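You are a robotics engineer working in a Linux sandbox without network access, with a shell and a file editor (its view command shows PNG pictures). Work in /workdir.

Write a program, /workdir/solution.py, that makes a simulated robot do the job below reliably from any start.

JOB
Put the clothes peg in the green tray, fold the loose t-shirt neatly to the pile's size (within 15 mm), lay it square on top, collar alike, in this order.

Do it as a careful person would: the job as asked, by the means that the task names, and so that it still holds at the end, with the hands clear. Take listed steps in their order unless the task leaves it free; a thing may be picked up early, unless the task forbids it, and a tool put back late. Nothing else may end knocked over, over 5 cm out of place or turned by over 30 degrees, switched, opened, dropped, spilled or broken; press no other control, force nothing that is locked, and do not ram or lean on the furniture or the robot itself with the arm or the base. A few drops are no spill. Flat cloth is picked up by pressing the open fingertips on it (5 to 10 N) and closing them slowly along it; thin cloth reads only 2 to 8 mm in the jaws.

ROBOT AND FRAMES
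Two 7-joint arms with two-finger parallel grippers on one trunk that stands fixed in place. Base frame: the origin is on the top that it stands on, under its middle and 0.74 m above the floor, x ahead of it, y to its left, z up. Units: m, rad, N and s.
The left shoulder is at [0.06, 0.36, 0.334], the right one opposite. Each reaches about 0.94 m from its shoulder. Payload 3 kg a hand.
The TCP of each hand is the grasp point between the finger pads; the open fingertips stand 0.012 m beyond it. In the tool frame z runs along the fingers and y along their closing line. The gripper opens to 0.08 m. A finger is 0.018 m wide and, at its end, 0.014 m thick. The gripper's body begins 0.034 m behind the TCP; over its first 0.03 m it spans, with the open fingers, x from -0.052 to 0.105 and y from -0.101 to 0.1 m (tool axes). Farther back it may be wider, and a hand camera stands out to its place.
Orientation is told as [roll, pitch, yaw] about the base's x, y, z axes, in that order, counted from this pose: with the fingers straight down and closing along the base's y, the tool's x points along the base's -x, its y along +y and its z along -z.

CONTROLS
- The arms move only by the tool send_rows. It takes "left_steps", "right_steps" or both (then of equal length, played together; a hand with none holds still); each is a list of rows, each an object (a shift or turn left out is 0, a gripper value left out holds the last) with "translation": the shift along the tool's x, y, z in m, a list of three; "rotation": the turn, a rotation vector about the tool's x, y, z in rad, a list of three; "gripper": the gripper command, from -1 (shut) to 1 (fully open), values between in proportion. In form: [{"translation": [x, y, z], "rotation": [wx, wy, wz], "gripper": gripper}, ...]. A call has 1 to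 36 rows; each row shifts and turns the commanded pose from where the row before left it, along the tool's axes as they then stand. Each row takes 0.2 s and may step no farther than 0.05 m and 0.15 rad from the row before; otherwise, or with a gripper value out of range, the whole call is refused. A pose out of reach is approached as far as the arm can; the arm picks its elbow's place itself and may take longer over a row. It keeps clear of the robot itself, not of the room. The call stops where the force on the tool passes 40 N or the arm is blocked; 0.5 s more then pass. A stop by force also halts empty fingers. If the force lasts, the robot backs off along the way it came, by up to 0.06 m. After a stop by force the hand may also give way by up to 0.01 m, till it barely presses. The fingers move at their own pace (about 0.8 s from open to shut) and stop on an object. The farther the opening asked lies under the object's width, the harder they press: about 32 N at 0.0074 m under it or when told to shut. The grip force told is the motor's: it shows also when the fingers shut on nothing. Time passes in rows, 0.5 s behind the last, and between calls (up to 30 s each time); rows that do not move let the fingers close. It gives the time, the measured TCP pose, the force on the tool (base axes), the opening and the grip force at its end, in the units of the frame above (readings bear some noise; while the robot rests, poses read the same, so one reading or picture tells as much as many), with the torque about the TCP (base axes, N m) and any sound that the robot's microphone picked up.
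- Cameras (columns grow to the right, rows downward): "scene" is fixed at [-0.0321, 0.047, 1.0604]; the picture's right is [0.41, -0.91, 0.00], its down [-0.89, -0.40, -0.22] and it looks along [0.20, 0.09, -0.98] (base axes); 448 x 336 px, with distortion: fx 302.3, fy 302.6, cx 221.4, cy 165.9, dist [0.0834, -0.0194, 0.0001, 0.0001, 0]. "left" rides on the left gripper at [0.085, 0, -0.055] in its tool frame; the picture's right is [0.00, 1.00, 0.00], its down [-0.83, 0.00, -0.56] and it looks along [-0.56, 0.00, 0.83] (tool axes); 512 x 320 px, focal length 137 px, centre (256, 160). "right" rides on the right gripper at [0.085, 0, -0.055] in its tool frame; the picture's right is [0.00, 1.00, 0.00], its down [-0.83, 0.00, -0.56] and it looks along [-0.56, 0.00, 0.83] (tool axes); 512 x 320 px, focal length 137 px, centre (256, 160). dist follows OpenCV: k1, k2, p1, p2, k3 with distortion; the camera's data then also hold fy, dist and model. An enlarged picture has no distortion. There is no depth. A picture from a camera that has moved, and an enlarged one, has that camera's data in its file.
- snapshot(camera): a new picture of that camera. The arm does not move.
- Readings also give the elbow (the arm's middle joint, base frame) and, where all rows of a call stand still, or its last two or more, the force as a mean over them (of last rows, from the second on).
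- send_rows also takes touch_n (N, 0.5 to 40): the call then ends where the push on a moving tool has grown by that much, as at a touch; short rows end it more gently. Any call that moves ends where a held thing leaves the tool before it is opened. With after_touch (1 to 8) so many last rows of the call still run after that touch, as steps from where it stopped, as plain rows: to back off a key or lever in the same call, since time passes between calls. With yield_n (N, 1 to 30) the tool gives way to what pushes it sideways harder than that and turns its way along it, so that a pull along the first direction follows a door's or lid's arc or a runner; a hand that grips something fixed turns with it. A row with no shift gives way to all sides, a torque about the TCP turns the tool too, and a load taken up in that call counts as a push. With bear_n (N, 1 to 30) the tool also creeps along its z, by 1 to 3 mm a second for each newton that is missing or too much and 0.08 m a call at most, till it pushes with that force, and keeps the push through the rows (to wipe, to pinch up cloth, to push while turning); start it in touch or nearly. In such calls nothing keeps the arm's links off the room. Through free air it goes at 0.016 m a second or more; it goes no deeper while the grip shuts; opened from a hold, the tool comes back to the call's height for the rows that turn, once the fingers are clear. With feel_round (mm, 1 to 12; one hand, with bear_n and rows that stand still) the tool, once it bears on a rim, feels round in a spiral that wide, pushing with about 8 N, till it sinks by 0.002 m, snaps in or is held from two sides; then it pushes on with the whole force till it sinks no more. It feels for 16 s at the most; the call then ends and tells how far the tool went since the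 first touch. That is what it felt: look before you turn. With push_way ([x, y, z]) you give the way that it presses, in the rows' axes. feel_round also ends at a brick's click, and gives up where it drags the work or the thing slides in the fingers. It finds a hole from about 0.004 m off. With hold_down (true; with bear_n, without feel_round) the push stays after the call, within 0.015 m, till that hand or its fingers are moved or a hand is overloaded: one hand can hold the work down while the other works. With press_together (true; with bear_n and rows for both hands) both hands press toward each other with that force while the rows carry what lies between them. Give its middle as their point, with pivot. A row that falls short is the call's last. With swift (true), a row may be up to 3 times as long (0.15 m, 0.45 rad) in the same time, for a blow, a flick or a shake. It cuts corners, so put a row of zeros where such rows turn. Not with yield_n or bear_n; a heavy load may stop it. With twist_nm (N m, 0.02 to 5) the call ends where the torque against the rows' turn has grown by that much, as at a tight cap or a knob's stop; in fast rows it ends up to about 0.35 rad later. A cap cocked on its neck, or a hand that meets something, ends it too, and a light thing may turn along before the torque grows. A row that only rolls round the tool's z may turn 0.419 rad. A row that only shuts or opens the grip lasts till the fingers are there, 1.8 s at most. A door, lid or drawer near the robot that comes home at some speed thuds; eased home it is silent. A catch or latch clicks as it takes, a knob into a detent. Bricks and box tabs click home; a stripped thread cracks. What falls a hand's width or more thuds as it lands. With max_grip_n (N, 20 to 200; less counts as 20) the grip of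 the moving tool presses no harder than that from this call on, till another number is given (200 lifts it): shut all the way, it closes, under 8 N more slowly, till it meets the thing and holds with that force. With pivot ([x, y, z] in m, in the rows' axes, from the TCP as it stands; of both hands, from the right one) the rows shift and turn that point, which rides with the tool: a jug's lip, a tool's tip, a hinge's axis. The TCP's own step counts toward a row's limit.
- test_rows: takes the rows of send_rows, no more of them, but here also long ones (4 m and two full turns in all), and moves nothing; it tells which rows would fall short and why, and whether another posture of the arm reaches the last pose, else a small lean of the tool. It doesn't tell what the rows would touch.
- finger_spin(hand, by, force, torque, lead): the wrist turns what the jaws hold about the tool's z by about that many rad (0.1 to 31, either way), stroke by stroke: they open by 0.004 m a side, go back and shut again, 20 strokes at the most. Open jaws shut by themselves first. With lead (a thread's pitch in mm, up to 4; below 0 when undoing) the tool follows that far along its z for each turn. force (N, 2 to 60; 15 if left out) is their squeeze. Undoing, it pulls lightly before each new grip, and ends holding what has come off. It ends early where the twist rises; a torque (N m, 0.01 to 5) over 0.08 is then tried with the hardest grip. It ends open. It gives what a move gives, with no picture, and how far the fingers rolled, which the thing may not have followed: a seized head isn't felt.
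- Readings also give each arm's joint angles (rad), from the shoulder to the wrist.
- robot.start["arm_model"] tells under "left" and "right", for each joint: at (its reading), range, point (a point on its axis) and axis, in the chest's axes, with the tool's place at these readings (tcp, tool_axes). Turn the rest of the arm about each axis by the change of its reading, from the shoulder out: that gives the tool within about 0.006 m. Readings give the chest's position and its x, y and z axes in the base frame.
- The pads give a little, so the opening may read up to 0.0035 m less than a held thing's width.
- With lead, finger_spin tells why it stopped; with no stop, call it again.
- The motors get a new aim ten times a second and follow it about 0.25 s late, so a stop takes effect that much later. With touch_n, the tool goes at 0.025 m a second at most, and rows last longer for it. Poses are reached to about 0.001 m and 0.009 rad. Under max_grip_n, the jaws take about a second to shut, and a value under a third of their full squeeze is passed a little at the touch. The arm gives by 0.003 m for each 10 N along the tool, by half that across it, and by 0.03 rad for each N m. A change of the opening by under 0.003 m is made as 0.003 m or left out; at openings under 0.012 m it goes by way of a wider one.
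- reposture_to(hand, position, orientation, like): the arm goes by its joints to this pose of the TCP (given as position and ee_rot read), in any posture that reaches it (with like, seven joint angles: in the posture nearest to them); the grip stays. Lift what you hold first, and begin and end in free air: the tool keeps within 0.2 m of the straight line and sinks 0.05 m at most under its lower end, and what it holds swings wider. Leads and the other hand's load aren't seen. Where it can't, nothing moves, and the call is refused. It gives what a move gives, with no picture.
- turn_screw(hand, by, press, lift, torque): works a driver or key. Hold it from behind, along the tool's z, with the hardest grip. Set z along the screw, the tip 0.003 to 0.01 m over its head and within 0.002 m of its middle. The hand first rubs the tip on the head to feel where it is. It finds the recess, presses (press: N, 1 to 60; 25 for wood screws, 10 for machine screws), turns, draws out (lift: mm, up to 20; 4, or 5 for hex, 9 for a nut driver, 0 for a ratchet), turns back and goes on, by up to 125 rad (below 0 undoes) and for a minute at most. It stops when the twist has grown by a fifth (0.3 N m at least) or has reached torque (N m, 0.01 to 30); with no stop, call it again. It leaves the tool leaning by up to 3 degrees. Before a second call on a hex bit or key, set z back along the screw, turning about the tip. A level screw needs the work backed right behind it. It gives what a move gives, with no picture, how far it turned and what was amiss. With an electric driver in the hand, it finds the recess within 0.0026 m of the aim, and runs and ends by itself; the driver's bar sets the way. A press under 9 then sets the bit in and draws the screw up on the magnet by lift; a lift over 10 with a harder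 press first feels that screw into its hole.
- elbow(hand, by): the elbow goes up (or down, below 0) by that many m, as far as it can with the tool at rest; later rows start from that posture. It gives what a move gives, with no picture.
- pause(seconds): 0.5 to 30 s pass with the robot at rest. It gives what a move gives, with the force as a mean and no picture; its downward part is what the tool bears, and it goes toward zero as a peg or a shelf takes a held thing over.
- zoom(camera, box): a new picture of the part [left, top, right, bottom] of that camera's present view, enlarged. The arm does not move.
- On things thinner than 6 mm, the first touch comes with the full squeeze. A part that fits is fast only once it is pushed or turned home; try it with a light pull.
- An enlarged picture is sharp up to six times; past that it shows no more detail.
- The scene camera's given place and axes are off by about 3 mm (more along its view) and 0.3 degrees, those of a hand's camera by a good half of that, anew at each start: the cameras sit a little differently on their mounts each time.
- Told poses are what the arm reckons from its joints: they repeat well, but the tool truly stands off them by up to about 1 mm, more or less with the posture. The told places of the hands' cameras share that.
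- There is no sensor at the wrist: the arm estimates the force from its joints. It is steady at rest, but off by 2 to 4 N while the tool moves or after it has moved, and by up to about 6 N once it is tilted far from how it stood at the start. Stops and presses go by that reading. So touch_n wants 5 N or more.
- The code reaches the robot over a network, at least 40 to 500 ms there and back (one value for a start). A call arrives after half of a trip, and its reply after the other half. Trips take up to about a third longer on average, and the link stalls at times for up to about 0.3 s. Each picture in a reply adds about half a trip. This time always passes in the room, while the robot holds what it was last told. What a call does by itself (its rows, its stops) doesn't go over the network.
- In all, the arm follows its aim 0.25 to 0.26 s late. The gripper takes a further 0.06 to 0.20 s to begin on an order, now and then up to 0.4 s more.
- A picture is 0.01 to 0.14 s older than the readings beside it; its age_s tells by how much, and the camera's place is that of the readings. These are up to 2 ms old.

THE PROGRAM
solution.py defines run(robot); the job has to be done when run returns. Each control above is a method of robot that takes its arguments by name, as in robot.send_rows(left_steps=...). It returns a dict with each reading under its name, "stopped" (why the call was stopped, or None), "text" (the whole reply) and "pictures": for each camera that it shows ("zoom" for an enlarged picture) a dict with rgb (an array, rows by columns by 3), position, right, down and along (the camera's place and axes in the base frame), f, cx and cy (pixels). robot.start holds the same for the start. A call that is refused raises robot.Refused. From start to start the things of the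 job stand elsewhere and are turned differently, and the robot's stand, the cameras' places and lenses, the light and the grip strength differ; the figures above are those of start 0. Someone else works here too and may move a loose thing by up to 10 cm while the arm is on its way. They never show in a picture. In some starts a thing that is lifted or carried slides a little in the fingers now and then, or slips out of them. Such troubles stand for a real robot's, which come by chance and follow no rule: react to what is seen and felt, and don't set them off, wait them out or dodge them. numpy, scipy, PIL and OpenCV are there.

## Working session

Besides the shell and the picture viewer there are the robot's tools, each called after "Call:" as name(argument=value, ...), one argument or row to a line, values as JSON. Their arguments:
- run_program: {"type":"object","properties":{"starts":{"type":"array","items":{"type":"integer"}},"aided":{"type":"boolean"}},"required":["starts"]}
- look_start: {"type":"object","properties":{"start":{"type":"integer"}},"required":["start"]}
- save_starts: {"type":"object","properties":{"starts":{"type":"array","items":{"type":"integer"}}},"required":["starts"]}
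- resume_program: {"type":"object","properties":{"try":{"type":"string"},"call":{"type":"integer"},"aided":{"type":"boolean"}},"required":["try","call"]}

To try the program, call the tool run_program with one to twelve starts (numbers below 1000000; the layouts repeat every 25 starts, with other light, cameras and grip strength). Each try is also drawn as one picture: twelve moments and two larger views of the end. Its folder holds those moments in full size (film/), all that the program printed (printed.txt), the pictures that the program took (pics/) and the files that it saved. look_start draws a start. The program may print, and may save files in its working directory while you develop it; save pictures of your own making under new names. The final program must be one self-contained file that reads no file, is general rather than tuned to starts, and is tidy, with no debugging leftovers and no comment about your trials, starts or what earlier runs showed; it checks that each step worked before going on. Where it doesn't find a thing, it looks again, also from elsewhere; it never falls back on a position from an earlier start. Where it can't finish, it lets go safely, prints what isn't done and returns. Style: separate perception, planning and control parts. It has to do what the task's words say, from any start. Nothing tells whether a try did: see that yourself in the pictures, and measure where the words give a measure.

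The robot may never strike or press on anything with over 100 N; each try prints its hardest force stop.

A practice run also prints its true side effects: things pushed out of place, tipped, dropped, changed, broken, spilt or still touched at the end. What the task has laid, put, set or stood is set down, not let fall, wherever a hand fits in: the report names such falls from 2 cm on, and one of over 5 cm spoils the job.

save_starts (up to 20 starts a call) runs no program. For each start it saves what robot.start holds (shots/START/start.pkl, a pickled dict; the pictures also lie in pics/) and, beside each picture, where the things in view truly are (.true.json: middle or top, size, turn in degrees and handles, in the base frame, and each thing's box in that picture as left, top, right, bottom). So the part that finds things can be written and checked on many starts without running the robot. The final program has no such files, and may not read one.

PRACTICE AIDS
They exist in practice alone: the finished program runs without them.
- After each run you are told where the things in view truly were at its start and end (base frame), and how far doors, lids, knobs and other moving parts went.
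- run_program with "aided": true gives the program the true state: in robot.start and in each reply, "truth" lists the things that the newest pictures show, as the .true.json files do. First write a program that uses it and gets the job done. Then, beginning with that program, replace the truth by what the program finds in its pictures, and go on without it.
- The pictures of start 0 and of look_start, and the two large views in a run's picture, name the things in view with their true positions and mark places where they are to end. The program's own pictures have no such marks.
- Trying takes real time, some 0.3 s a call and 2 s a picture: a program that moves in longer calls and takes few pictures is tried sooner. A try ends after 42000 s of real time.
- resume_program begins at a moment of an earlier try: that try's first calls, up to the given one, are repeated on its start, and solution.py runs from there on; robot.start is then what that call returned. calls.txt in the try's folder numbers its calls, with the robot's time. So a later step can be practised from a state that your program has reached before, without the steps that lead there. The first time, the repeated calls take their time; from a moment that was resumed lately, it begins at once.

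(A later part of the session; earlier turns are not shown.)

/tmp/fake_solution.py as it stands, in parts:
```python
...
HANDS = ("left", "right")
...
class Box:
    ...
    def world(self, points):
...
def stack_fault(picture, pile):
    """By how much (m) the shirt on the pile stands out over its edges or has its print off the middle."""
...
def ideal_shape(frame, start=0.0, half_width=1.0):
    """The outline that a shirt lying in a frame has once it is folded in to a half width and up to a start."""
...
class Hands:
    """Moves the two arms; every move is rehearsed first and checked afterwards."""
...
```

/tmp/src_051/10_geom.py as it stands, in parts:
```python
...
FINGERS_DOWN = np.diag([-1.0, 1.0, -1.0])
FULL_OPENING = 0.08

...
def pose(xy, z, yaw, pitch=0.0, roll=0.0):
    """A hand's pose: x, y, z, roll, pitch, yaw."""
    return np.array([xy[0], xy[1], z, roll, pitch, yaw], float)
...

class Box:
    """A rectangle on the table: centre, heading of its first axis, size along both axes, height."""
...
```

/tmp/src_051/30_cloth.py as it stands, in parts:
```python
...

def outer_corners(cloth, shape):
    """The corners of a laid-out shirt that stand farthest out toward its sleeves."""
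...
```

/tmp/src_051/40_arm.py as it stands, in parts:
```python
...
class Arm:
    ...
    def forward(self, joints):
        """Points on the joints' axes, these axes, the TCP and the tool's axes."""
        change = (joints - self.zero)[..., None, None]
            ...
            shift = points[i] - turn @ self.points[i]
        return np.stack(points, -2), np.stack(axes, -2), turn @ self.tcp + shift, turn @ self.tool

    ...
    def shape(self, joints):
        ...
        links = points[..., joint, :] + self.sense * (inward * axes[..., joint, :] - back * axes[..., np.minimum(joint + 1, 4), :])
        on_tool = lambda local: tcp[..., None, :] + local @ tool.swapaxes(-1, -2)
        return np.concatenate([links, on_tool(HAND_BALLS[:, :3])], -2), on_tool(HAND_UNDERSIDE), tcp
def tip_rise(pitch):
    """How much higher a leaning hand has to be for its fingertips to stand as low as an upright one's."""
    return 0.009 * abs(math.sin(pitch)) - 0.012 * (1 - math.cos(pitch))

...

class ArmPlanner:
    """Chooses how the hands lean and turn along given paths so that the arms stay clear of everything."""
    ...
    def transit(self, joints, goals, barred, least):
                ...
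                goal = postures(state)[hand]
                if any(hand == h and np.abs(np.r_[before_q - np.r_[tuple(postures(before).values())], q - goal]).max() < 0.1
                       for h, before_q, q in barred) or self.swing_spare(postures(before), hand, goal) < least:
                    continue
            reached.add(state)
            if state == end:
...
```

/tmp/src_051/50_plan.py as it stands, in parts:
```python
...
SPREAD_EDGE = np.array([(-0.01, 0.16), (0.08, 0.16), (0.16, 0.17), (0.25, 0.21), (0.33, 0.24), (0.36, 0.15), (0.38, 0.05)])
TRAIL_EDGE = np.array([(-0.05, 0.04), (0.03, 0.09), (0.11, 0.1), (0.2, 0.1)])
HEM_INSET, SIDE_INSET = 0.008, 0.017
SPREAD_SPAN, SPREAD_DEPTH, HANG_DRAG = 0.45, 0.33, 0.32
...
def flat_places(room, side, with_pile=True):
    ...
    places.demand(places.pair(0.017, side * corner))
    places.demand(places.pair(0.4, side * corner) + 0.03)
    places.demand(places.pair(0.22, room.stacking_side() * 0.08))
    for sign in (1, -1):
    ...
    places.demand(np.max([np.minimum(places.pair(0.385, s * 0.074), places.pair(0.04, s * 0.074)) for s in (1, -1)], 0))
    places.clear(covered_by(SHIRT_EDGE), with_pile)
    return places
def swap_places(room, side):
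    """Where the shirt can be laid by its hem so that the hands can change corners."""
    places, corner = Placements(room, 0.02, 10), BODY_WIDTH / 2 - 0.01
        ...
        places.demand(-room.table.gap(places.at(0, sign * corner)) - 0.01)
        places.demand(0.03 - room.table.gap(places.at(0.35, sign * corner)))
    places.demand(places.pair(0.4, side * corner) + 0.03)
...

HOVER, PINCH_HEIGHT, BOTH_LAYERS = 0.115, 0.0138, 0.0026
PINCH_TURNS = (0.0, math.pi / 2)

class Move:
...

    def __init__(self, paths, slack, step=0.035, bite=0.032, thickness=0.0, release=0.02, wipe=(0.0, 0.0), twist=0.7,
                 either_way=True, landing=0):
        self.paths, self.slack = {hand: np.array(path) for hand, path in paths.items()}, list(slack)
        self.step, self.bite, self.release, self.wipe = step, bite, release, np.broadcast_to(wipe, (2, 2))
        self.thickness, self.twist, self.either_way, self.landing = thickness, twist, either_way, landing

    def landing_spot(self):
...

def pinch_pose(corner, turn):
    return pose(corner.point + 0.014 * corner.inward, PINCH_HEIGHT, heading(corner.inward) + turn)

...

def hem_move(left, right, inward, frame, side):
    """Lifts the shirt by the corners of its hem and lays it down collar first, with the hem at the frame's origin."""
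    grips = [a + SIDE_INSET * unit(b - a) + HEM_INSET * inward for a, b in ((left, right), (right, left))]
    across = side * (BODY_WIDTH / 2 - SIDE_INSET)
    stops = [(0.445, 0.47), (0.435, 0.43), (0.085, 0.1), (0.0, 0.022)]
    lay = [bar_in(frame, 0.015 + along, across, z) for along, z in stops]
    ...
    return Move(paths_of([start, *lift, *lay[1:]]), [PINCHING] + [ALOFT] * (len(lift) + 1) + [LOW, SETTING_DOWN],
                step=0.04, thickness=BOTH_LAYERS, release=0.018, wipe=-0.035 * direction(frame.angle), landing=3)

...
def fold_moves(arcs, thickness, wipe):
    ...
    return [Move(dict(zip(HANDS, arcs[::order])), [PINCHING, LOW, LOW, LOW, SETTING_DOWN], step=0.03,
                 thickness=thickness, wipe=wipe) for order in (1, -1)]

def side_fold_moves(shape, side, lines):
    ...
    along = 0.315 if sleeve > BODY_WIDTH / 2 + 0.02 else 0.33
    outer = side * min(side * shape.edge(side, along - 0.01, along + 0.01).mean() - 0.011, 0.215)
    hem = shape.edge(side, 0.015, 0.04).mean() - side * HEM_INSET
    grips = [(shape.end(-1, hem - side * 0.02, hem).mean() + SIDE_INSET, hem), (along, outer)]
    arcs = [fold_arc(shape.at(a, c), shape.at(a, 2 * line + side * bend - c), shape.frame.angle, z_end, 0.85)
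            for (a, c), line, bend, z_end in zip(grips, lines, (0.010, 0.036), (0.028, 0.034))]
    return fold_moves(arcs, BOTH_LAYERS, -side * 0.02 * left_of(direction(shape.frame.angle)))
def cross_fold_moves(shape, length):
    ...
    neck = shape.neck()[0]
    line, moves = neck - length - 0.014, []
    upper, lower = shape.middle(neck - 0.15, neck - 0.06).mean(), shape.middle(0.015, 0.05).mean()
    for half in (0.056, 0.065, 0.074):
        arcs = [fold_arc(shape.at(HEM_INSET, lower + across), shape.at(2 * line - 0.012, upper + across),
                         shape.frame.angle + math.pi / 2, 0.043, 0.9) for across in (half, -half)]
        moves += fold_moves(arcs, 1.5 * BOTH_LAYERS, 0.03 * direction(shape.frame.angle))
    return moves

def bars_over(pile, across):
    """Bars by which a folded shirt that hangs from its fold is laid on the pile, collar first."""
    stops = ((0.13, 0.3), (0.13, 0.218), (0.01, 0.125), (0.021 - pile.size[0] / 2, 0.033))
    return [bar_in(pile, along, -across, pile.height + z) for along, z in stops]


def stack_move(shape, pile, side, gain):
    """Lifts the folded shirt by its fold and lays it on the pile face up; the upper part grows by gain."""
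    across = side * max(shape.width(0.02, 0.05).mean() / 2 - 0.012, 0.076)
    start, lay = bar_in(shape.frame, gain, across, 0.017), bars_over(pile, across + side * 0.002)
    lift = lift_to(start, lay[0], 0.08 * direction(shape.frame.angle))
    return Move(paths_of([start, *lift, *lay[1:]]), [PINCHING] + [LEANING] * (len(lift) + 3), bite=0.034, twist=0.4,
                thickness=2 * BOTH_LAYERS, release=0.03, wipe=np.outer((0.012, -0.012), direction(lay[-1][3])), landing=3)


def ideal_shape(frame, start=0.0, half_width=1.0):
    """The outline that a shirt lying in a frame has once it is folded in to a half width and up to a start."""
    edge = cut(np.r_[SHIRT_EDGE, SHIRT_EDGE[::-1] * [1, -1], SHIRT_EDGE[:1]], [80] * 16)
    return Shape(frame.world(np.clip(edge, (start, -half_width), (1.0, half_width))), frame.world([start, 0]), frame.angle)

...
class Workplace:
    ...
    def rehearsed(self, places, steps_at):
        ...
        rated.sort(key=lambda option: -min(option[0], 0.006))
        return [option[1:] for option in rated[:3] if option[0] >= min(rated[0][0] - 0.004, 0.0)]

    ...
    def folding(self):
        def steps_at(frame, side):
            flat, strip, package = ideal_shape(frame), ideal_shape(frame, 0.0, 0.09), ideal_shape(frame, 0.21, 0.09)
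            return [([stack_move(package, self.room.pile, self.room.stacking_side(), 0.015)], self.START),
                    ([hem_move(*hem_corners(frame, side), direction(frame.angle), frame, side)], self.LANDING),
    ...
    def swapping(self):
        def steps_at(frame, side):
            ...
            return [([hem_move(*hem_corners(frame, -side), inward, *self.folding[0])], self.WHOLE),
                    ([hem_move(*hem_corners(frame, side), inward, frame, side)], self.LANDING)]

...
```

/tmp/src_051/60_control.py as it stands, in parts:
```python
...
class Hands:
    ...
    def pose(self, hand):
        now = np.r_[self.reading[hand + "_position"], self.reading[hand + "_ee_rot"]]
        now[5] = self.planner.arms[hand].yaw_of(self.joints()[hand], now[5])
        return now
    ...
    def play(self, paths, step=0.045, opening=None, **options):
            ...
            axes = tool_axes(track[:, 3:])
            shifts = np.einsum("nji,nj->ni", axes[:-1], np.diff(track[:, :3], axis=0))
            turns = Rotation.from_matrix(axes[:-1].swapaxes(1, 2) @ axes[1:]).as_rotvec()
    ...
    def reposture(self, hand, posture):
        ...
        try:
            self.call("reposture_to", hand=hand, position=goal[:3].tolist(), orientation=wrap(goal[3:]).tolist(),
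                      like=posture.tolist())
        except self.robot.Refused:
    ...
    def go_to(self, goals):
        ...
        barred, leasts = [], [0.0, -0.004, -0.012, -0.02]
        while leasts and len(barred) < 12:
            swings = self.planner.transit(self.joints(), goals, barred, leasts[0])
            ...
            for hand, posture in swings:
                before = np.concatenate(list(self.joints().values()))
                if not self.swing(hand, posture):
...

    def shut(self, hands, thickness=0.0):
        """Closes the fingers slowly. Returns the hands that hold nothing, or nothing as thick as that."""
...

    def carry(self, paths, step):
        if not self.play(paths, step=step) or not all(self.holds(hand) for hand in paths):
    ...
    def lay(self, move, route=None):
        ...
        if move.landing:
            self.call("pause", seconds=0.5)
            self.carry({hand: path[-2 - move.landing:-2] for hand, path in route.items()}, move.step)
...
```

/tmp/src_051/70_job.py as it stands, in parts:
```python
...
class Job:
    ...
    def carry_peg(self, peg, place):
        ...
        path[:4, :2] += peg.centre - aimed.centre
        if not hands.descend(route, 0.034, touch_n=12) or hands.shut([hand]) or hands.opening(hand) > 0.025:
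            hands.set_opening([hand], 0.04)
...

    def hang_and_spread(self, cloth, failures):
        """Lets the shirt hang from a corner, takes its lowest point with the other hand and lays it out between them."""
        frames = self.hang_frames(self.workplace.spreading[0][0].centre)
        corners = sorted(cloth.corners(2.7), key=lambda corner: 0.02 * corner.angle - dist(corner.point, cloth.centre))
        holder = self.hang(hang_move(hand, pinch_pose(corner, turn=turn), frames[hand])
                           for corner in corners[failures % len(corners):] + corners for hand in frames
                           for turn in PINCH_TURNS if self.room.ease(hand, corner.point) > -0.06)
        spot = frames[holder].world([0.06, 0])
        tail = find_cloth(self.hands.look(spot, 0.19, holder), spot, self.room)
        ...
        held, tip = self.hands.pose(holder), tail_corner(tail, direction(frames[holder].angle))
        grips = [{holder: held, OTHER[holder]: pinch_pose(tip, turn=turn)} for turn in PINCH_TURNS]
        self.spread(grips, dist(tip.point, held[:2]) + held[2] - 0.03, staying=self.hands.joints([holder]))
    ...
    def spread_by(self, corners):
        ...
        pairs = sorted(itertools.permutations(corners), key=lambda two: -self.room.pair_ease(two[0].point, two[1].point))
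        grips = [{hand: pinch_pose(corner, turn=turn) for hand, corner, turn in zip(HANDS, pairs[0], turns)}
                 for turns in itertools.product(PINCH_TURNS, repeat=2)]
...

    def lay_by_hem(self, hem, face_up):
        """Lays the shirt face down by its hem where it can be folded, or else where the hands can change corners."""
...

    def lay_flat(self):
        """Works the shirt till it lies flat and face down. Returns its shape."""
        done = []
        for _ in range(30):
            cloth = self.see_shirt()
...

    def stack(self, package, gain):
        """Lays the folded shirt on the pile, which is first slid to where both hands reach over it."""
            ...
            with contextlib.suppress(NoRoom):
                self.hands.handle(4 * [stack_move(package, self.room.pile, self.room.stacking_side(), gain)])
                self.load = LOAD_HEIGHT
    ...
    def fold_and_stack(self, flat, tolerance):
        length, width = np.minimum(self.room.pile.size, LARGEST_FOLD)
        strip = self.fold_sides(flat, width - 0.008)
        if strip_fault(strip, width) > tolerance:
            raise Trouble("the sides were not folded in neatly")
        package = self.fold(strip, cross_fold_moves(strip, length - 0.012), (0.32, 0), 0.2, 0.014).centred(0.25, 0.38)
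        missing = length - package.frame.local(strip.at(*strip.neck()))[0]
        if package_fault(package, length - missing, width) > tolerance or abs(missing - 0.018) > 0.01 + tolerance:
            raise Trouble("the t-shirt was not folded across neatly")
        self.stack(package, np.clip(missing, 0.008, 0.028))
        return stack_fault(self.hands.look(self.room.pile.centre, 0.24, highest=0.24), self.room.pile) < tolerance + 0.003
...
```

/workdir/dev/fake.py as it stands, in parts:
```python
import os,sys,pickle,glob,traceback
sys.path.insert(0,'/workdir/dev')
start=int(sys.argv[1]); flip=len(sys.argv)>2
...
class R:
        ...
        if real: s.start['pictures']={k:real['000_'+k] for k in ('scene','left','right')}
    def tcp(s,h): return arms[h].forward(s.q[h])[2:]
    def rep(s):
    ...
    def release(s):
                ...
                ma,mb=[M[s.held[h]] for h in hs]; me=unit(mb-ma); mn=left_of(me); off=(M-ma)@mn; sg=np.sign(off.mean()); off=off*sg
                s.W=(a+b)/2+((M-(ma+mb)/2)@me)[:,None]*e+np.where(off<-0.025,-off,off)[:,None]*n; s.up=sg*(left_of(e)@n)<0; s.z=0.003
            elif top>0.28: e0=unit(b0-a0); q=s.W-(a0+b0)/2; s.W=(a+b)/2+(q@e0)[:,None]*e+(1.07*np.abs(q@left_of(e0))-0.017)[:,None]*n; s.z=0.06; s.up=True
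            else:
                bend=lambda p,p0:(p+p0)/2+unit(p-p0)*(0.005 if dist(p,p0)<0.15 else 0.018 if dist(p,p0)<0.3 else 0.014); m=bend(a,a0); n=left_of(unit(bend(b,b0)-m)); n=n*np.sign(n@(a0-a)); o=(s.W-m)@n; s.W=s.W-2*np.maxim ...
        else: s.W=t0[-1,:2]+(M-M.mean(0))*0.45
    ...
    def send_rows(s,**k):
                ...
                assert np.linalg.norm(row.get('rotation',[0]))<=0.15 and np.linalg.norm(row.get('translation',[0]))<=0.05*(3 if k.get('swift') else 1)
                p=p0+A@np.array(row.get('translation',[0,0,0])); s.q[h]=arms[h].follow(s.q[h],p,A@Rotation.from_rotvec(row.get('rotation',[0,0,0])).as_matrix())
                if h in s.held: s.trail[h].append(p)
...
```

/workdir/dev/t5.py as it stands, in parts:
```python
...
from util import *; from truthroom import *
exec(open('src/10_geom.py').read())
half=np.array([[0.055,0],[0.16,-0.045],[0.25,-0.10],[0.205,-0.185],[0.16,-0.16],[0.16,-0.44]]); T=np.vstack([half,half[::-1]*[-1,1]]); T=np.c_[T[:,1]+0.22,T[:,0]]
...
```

```bash
cd /workdir/dev; cat > /tmp/e1.py <<'E'
import sys; sys.path.insert(0,'/workdir/dev')
from ed import *
sub('src/10_geom.py','FULL_OPENING = 0.08','FULL_OPENING, TIP_LENGTH = 0.08, 0.012',
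'''    """A hand's pose: x, y, z, roll, pitch, yaw."""''','''    """A hand's pose: x, y, z of the TCP when upright; roll, pitch and yaw about the fingertips."""''',
'''class Box:''','''def lean_shift(axes):
    """What has to be added to the TCP of a hand with these axes to get the place in its pose."""
    return TIP_LENGTH * (axes[..., 2] + [0, 0, 1])


class Box:''')
sub('src/40_arm.py','''these axes, the TCP and the tool's axes.''','''these axes, the hand's place and the tool's axes.''',
'''        return np.stack(points, -2), np.stack(axes, -2), turn @ self.tcp + shift, turn @ self.tool''',
'''        tool = turn @ self.tool
        return np.stack(points, -2), np.stack(axes, -2), turn @ self.tcp + shift + lean_shift(tool), tool''',
'lambda local: tcp[..., None, :] +','lambda local: (tcp - lean_shift(tool))[..., None, :] +',
' - 0.012 * (1 - math.cos(pitch))','')
between('src/40_arm.py','''                if any(hand == h and''','''            reached.add''','''                if is_barred(barred, hand, postures(before), goal) or self.swing_spare(postures(before), hand, goal) < least:
                    continue
''')
sub('src/40_arm.py','class ArmPlanner:','''def is_barred(failed, hand, joints, goal):
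    """Whether a swing has failed before with the other arm where it is: once from here, or twice from elsewhere."""
    alike = lambda a, b: np.abs(a - b).max() < 0.1
    return sum(1 + alike(then[hand], joints[hand]) for mover, then, aim in failed
               if mover == hand and alike(aim, goal) and alike(then[OTHER[hand]], joints[OTHER[hand]])) >= 2


class ArmPlanner:''')
sub('src/60_control.py','''        now[5] = self.planner''','''        now[:3] += lean_shift(tool_axes(now[3:]))
        now[5] = self.planner''',
'np.diff(track[:, :3], axis=0)','np.diff(track[:, :3] - lean_shift(axes), axis=0)',
'''        try:
            self.call("reposture_to", hand=hand, position=goal[:3].tolist(),''','''        tcp = goal[:3] - lean_shift(tool_axes(goal[3:]))
        try:
            self.call("reposture_to", hand=hand, position=tcp.tolist(),''',
'before = np.concatenate(list(self.joints().values()))','before = self.joints()',
'len(barred) < 12','len(barred) < 16',
'self.call("pause", seconds=0.5)','self.call("pause", seconds=move.rest)')
between('src/60_control.py','    def shut(','    def carry(','''    def shut(self, sweeps, thickness=0.0):
        """Closes the fingers slowly while each hand goes that far along their line.

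        Returns the hands that hold nothing, or nothing of that thickness."""
        grips = np.linspace(2 * max(map(self.opening, sweeps)) / FULL_OPENING - 1, -1, 5)[1:]
        rows = {hand: [{"translation": [0, sweep / len(grips), 1e-4], "gripper": grip} for grip in grips] + [{"gripper": -1}]
                for hand, sweep in sweeps.items()}
        if self.send(rows)["stopped"]:
            self.set_opening(sweeps, 0)
        return [hand for hand in sweeps if not self.holds(hand) or self.opening(hand) < thickness]

    def pinch(self, route, move):
        """Presses the open fingertips on the cloth where a route takes hold and closes them along it.

        A hand that has caught too little tries again, a little farther in."""
        starts = {hand: move.pinch_start(path[2]) for hand, path in route.items()}
        if not self.descend({hand: [*path[:2], starts[hand][0]] for hand, path in route.items()}, BITE):
            raise Trouble("the fingers did not get down to the shirt")
        thin = self.shut({hand: sweep for hand, (_, sweep) in starts.items()}, move.thickness)
        for again in (1, 2):
            if thin:
                goals = {hand: starts[hand][0] + again * np.r_[0.003 * move.inward, -0.0005, 0, 0, 0] for hand in thin}
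                self.set_opening(thin, 0.016)
                self.play({hand: [raised(self.pose(hand), goal[2] + 0.025)] for hand, goal in goals.items()})
                self.play({hand: [raised(goal, goal[2] + 0.025)] * 2 + [goal] for hand, goal in goals.items()}, 0.013, BITE)
                thin = self.shut({hand: starts[hand][1] for hand in thin})
        if thin:
            raise Trouble("the fingers got no hold of the shirt")

''')
sub('src/70_job.py','hands.shut([hand])','hands.shut({hand: 0.0})')
P='src/50_plan.py'
sub(P,'TRAIL_EDGE = np.array([(-0.05, 0.04), (0.03, 0.09),','''RUMPLED_EDGE = np.array([(0.0, 0.16), (0.08, 0.16), (0.17, 0.18), (0.26, 0.18)])
TRAIL_EDGE = np.array([(-0.09, 0.03), (-0.03, 0.06), (0.04, 0.09),''',
'HEM_INSET, SIDE_INSET = 0.008, 0.017','''FINGERS_AT_HEM = [(-0.035, 0.15)]
EDGE_INSET, SIDE_INSET, RUMPLED_LENGTH = 0.024, 0.017, 0.24''',
'places.clear(covered_by(SHIRT_EDGE), with_pile)','places.clear(covered_by(np.r_[FINGERS_AT_HEM, SHIRT_EDGE]), with_pile)',
'''can be laid by its hem so that the hands can change corners''','''can be put down by its hem, rumpled, so that the hands can change corners''',
'places.at(0.35, sign * corner)','places.at(RUMPLED_LENGTH, sign * corner)',
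'''    places.demand(places.pair(0.4, side * corner) + 0.03)
    places.clear(covered_by(SHIRT_EDGE * [1, 0.85]), True)''','''    places.demand(places.pair(RUMPLED_LENGTH, side * corner) + 0.02)
    places.clear(covered_by(np.r_[FINGERS_AT_HEM, RUMPLED_EDGE]), True)''',
'HOVER, PINCH_HEIGHT, BOTH_LAYERS = 0.115, 0.0138, 0.0026','HOVER, PINCH_HEIGHT, BITE, SCOOP, BOTH_LAYERS = 0.115, 0.0138, 0.032, 0.06, 0.0026',
'''step=0.035, bite=0.032, thickness=0.0, release=0.02, wipe=(0.0, 0.0), twist=0.7,
                 either_way=True, landing=0):''','''step=0.035, inward=(0.0, 0.0), thickness=0.0, release=0.02, wipe=(0.0, 0.0),
                 twist=0.7, either_way=True, landing=0, rest=0.5):''',
'''self.step, self.bite, self.release, self.wipe = step, bite, release,''','''self.step, self.inward, self.release, self.wipe = step, np.array(inward), release,''',
'''self.either_way, self.landing = thickness, twist, either_way, landing
''','''self.either_way, self.landing, self.rest = thickness, twist, either_way, landing, rest

    def pinch_start(self, grip):
        """The pose of the open hand, and how far it goes along the fingers' line as they close.

        At an edge the inner finger thus stands still, so that it does not draw the cloth along."""
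        share = np.clip(2 * tool_axes(grip[3:])[:2, 1] @ self.inward, -1, 1)
        angles, sweep = grip[3:] + [share * SCOOP, 0, 0], share * BITE / 2
        return np.r_[grip[:3] - sweep * tool_axes(angles)[:, 1] + [0, 0, tip_rise(grip[4])], angles], sweep
''',
'''def pinch_pose(corner, turn):
    return pose(corner.point + 0.014 * corner.inward, PINCH_HEIGHT, heading(corner.inward) + turn)''',
'''def pinch_pose(room, corner, turn):
    """A hold just inside a corner, or as much farther in as keeps the fingers off other things."""
    points = corner.point + np.arange(0.014, 0.1, 0.012)[:, None] * corner.inward
    gaps = np.minimum(room.fixed_gap(points), room.pile.gap(points))
    return pose(points[np.argmax(np.minimum(gaps, 0.033))], PINCH_HEIGHT, heading(corner.inward) + turn)''',
'def hem_move(left, right, inward, frame, side):','def hem_move(left, right, inward, frame, side, length=SHIRT_LENGTH):',
'HEM_INSET * inward for a','EDGE_INSET * inward for a',
'[(0.445, 0.47), (0.435, 0.43),','[(length + 0.015, 0.47), (length + 0.005, 0.43),',
'step=0.04, thickness=BOTH_LAYERS, release=0.018, wipe=-0.035 *','step=0.04, inward=inward, release=0.018, wipe=-0.03 *',
'thickness=thickness, wipe=wipe) for','inward=unit(wipe), thickness=thickness, wipe=wipe) for',
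'.mean() - 0.011, 0.215)','.mean() - EDGE_INSET, 0.2)',
'- side * HEM_INSET','- side * EDGE_INSET','(0.010, 0.036), (0.028, 0.034)','(0.013, 0.018), (0.028, 0.034)',
'line, moves = neck - length - 0.014, []','line, moves = neck - length - 0.021, []',
'''shape.at(HEM_INSET, lower + across), shape.at(2 * line - 0.012, upper + across),
                         shape.frame.angle + math.pi / 2, 0.043, 0.9)''','''shape.at(EDGE_INSET, lower + across), shape.at(2 * line - EDGE_INSET, upper + across),
                         shape.frame.angle + math.pi / 2, 0.05, 0.9)''',
'for half in (0.056, 0.065, 0.074):','for half in CROSS_GRIPS:',
'PINCH_TURNS = (0.0, math.pi / 2)','PINCH_TURNS, CROSS_GRIPS, LAST_ROLL = (0.0, math.pi / 2), (0.06, 0.067, 0.074), 0.35',
'fold_moves(arcs, 1.5 * BOTH_LAYERS, 0.03 * direction','fold_moves(arcs, BOTH_LAYERS, 0.02 * direction',
'self.room.stacking_side(), 0.015)','self.room.stacking_side())','room.stacking_side(), 0.015)]','room.stacking_side())]',
'min(rated[0][0] - 0.004, 0.0)]','min(rated[0][0] - 0.002, 0.005)]',
'inward, frame, side)], self.LANDING)]','inward, frame, side, RUMPLED_LENGTH)], self.LANDING)]')
between(P,'def bars_over','def ideal_shape','''def bars_over(pile, across):
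    """Bars by which a folded shirt that hangs from its fold is laid on the pile, collar first."""
    stops = ((0.13, 0.3), (0.13, 0.228), (0.01, 0.125), (0.012 - pile.size[0] / 2, 0.027))
    return [bar_in(pile, along, -across, pile.height + z) for along, z in stops]


def stack_move(shape, pile, side, inset=EDGE_INSET):
    """Lifts the folded shirt that far in from its fold and lays it on the pile face up."""
    across, inward = side * max(shape.width(0.02, 0.05).mean() / 2 - 0.014, 0.076), direction(shape.frame.angle)
    start, lay = bar_in(shape.frame, inset, across, 0.0162), bars_over(pile, across + side * 0.002)
    lift = lift_to(start, lay[0], 0.08 * inward)
    paths = paths_of([start, *lift, *lay[1:]])
    for path in paths.values():
        path[-1][3] = LAST_ROLL * math.sin(pile.angle - path[-1][5])
    return Move(paths, [PINCHING] + [LEANING] * (len(lift) + 3), inward=inward, thickness=1.5 * BOTH_LAYERS, release=0.03,
                wipe=-0.02 * direction(pile.angle), twist=0.4, landing=3, rest=2.0)


''')
J='src/70_job.py'
between(J,'    def hang_and_spread','        spot = frames[holder]','''    def hang_and_spread(self, cloth, failures):
        """Lets the shirt hang from a corner, takes its lowest point with the other hand and lays it out between them."""
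        frames = self.hang_frames(self.workplace.spreading[0][0].centre)
        corners = fresh_corners(cloth, self.held or [cloth.centre])
        holder = self.hang(hang_move(hand, pinch_pose(self.room, corner, turn), frames[hand])
                           for corner in corners[failures % len(corners):] + corners for hand in frames
                           for turn in PINCH_TURNS if self.room.ease(hand, corner.point) > -0.06)
''')
between(J,'    def lay_by_hem','    def lay_flat','''    def lay_by_hem(self, hem, face_up, may_turn=True):
        """Lays the shirt face down by its hem where it can be folded."""
        inward, face = unit(left_of(hem[1] - hem[0])), -1 if face_up else 1
        try:
            move, route = self.hands.take(
                hem_move(*hem[::side * face], inward, frame, side) for frame, side in 2 * self.workplace.folding)
        except NoRoom:
            if may_turn:
                return self.lay_by_hem(*self.turn_hem(hem, inward, face_up), may_turn=False)
            raise
        self.hands.lay(move, route)
        self.note_landing(move)
        return "laid"

    def turn_hem(self, hem, inward, face_up):
        """Puts the hem down where either hand reaches either corner. Returns it, and whether the face is now up."""
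        grabs = sorted((1, -1), key=lambda grab: -self.room.pair_ease(*hem[::grab]))
        options = {hem_move(*hem[::grab], inward, frame, side, RUMPLED_LENGTH): (frame, face_up == (grab == side))
                   for grab in grabs for frame, side in 2 * self.workplace.swapping}
        move = self.hands.handle(options)
        self.note_landing(move)
        frame, face_up = options[move]
        hem = corners_near(self.see_shirt(0.25), hem_corners(frame, 1))
        if hem is None:
            raise Trouble("the hem did not stay where it was put")
        return hem, face_up

''')
sub(J,'pinch_pose(tip, turn=turn)','pinch_pose(self.room, tip, turn)','pinch_pose(corner, turn=turn) for hand, corner','pinch_pose(self.room, corner, turn) for hand, corner',
'''        done = []
''','''        done, self.held = [], None
''','def stack(self, package, gain)','def stack(self, package, inset)','self.room.stacking_side(), gain)','self.room.stacking_side(), inset)',
'self.fold_sides(flat, width - 0.008)','self.fold_sides(flat, width - 0.005)','cross_fold_moves(strip, length - 0.012)','cross_fold_moves(strip, length)',
'''        missing = length - package.frame.local(strip.at(*strip.neck()))[0]
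        if package_fault(package, length - missing, width) > tolerance or abs(missing - 0.018) > 0.01 + tolerance:''',
'''        missing = length - package.neck()[0]
        if package_fault(package, length - missing, width) > tolerance or abs(missing) > 0.01 + tolerance:''',
'np.clip(missing, 0.008, 0.028)','EDGE_INSET + np.clip(missing, 0.0, 0.02)')
sub('src/30_cloth.py','def outer_corners','''def fresh_corners(cloth, tried):
    """The corners, first those that are sharp and far from some points."""
    return sorted(cloth.corners(2.7), key=lambda corner: 0.02 * corner.angle - dist(tried, corner.point).min())


def corners_near(cloth, points):
    """The corners that lie close to some points, or None."""
    found = [min((corner.point for corner in cloth.corners(2.7)), key=functools.partial(dist, point)) for point in points]
    return found if dist(found, points).max() < 0.05 else None


def outer_corners''')
sub('dev/fake.py',"def tcp(s,h): return arms[h].forward(s.q[h])[2:]","def tip(s,h): return arms[h].forward(s.q[h])[2:]\n    def tcp(s,h): p,A=s.tip(h); return p-lean_shift(A),A",
"p=p0+A@np.array(row.get('translation',[0,0,0])); s.q[h]=arms[h].follow(s.q[h],p,A@Rotation.from_rotvec(row.get('rotation',[0,0,0])).as_matrix())",
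"B=A@Rotation.from_rotvec(row.get('rotation',[0,0,0])).as_matrix(); p=p0+A@np.array(row.get('translation',[0,0,0]))+lean_shift(B); p0=p0+lean_shift(A); s.q[h]=arms[h].follow(s.q[h],p,B)",
"(0.005 if dist(p,p0)<0.15 else 0.018 if dist(p,p0)<0.3 else 0.014)","(0.0065 if dist(p,p0)<0.11 else 0.009 if dist(p,p0)<0.26 else 0.021)",
"(1.07*np.abs(q@left_of(e0))-0.017)","(q@left_of(e0)*np.sign((q@left_of(e0)).mean())+0.012)",
"s.W=(a+b)/2+((M-(ma+mb)/2)@me)[:,None]*e+np.where(off<-0.025,-off,off)[:,None]*n;","s.W=(a+b)/2+((M-(ma+mb)/2)@me)[:,None]*e+np.minimum(np.where(off<-0.025,-off,off),dist(t0[t0[:,2]>0.42][-1,:2],a))[:,None]*n;")
E
python3 /tmp/e1.py; grep -n HEM_INSET ../src/*; time L="3 6 23 0" T=200 sh all.sh flip; for n in 3 6 23 0; do grep -h 'rehearsed\|lay_by_hem\|FAILED' /tmp/fake/999_start$n/log.txt | sed 's/,\[0. 0.\]//g' | cut -c1-150; done
```

```text
6 calls 234 cpu 62 pile off 0.002 shirt [-0.006 -0.   ] [0.232 0.184] peg True 

Not done: put the pile back in its place. 23 calls 251 cpu 104 pile off 0.113 shirt [-0.008 -0.002] [0.232 0.184] peg True 


0 calls 219 cpu 72 pile off 0.001 shirt [-0.008  0.001] [0.23  0.183] peg True 

[49 0m] < rehearsed ((Box([0.22 0.24],300),1),(Box([0.2  0.22],310),1),(Box([0.22 0.24],300),-1))
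[91 0m] > lay_by_hem  ([0.359 0.312],[0.089 0.155]) True
[91 1m] < rehearsed ((Box([0.19  0.225],310),1),(Box([ 0.49  -0.025],140),-1))
[102 1m] < lay_by_hem laid
[168 2m] choose FAILED [-0.026, -0.096, -0.083, -0.099]
[168 2m] choose FAILED [-0.099, -0.068, -0.094, -0.07]
[176 2m] choose FAILED [-0.103, -0.093, -0.09, -0.095]
[185 2m] < rehearsed ((Box([0.26 0.24],310),1),(Box([0.22 0.2 ],310),1))
[255 2m] > lay_by_hem  ([0.381 0.338],[0.144 0.135]) False
[71 0m] < rehearsed ((Box([0.24 0.26],310),1),(Box([0.24 0.24],320),1))
[113 0m] > lay_by_hem  ([0.365 0.354],[0.126 0.155]) True
[113 0m] < rehearsed ((Box([0.215 0.013],45),1),(Box([0.19  0.013],40),1))
[113 0m] choose FAILED [-0.101, -0.092, -0.106, -0.097]
[113 1m] < rehearsed ((Box([ 0.32 -0.04],110),-1),(Box([0.26 0.22],300),-1))
[134 1m] > lay_by_hem  ([ 0.176 -0.099],[0.467 0.004]) False
[145 1m] < lay_by_hem laid
[145 1m] < lay_by_hem laid
[64 0m] < rehearsed ((Box([ 0.26 -0.2 ],60),1),(Box([ 0.48 -0.16],140),-1))
[112 0m] > lay_by_hem  ([ 0.128 -0.115],[ 0.399 -0.273]) False
[112 0m] < rehearsed ((Box([0.515 0.075],220),-1),(Box([ 0.24 -0.2 ],70),1))
[123 1m] < lay_by_hem laid
[247 2m] choose FAILED [-0.022, -0.018]
[249 2m] choose FAILED [-0.022, -0.018]
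[69 0m] < rehearsed ((Box([0.22 0.22],310),1),(Box([ 0.4  -0.04],120),-1))
[111 0m] > lay_by_hem  ([0.337 0.314],[0.104 0.113]) True
[111 0m] < rehearsed ((Box([0.19 0.  ],40),1),(Box([ 0.203 -0.025],45),1))
[111 1m] choose FAILED [-0.016, -0.088, -0.086, -0.082]
[111 1m] < rehearsed ((Box([0.28 0.2 ],300),1),(Box([ 0.32 -0.04],110),1))
[128 1m] > lay_by_hem  ([0.411 0.284],[0.141 0.127]) True
[139 1m] < lay_by_hem laid
[139 1m] < lay_by_hem laid
real	4m8.718s
user	7m11.819s
sys	0m1.562s
```

```bash
cd /workdir; cat > dev/x1.py <<'E'
CAP=100
STARTS=[50,52,53,54,56,57,58,59,60,62,63,65]
K=STARTS.index(startno()) if startno() in STARTS else 0
SCOOP=0.06 if K%2==0 else 0.0
_sm=stack_move
def stack_move(shape,pile,side,inset=EDGE_INSET): return _sm(shape,pile,side,0.04 if K%3==2 else EDGE_INSET)
_call=Hands.call
def shots(s):
    for c in HANDS: _call(s,'snapshot',camera=c)
    s.picture('scene',s.planner.room.pile.centre,0.3)
def _cc(s,control,**k):
    r=_call(s,control,**k)
    if control=='pause' and k['seconds']>1: shots(s); STATE['stacking']=True
    return r
Hands.call=_cc
_lg=Hands.let_go
def _l(s,*a):
    if STATE.pop('stacking',0): shots(s)
    _lg(s,*a)
Hands.let_go=_l
def experiment(job):
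    job.survey(); job.put_peg_in_tray(); log('SCOOP',SCOOP,K)
    for _ in range(2):
        job.make_room(); job.attempt(job.fold_and_stack,job.lay_flat(),0.03)
        if job.load: break
    pile=job.room.pile
    stack_fault(job.hands.look(pile.centre,0.26),pile)
    if time.time()-T0<60*85:
        c=pile.local(np.array(STATE['truth']['corners'])[:,:2]); c=c[np.argsort(c[:,0])[:2]].mean(0)
        m=stack_move(ideal_shape(Box(pile.world(c-[0.2,0]),pile.angle,(0,0)),0.2,0.092),pile,-job.room.stacking_side())
        for p in m.paths.values(): p[0,2]+=pile.height
        log('> restack'); job.attempt(job.hands.handle,3*[m])
        stack_fault(job.hands.look(pile.centre,0.26),pile)
E
sh dev/mk.sh dev/x1.py; cp solution.py /tmp/fake_solution.py; cd dev; OMP_NUM_THREADS=1 timeout 200 python fake.py 54 2>&1 | tail -3; tail -5 /tmp/fake/999_start54/log.txt | cut -c1-200; (T=400 sh all.sh flip > /tmp/all.txt 2>&1 &)
```

```text
CRASH
54 calls 191 cpu 40 pile off 0.141 shirt [0.023 0.354] [0.262 0.23 ] peg True
  File "/workdir/dev/fake.py", line 28, in tip
    def tip(s,h): return arms[h].forward(s.q[h])[2:]
                         ~~~~^^^
KeyError: 'scene'
```

```bash
cd /workdir; pkill -f all.sh; pkill xargs; pkill -f fake.py; python3 - <<'E'
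import sys; sys.path.insert(0,'dev')
from ed import *
sub('dev/x1.py',"    s.picture('scene',s.planner.room.pile.centre,0.3)","    with contextlib.suppress(KeyError): s.picture('scene',s.planner.room.pile.centre,0.3)",
"        m=stack_move(","        bo=bars_over; globals()['bars_over']=lambda p,a: bo(p,-a)\n        m=stack_move(")
E
sh dev/mk.sh dev/x1.py; cp solution.py /tmp/fake_solution.py; cd dev; OMP_NUM_THREADS=1 timeout 200 python fake.py 54 2>&1 | tail -3; tail -12 /tmp/fake/999_start54/log.txt | cut -c1-200; (T=400 nohup sh all.sh flip > /tmp/all.txt 2>&1 &)
```

```text
CRASH
54 calls 204 cpu 40 pile off 0.141 shirt [-0.002 -0.   ] [0.233 0.183] peg True
[174 1m] choose [0.06] 1 {'right': ([0.495, -0.516], [0.495, -0.474])}
[182 1m] < see_pile Box([ 0.495 -0.478],31,[0.232 0.192])
[182 1m] choose [0.015] 1 {'left': ([0.339, -0.049], [0.349, -0.475]), 'right': ([0.448, -0.155], [0.429, -0.609])}
[187 1m] shut {'left': '60/0N', 'right': '60/0N'}
[201 1m] < stack_fault 0.008
[201 1m] < fold_and_stack True
[204 1m] < stack_fault 0.008
[204 1m] Traceback (most recent call last):
  File "<string>", line 2155, in run
  File "<string>", line 2231, in experiment
TypeError: 'NoneType' object is not subscriptable
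```

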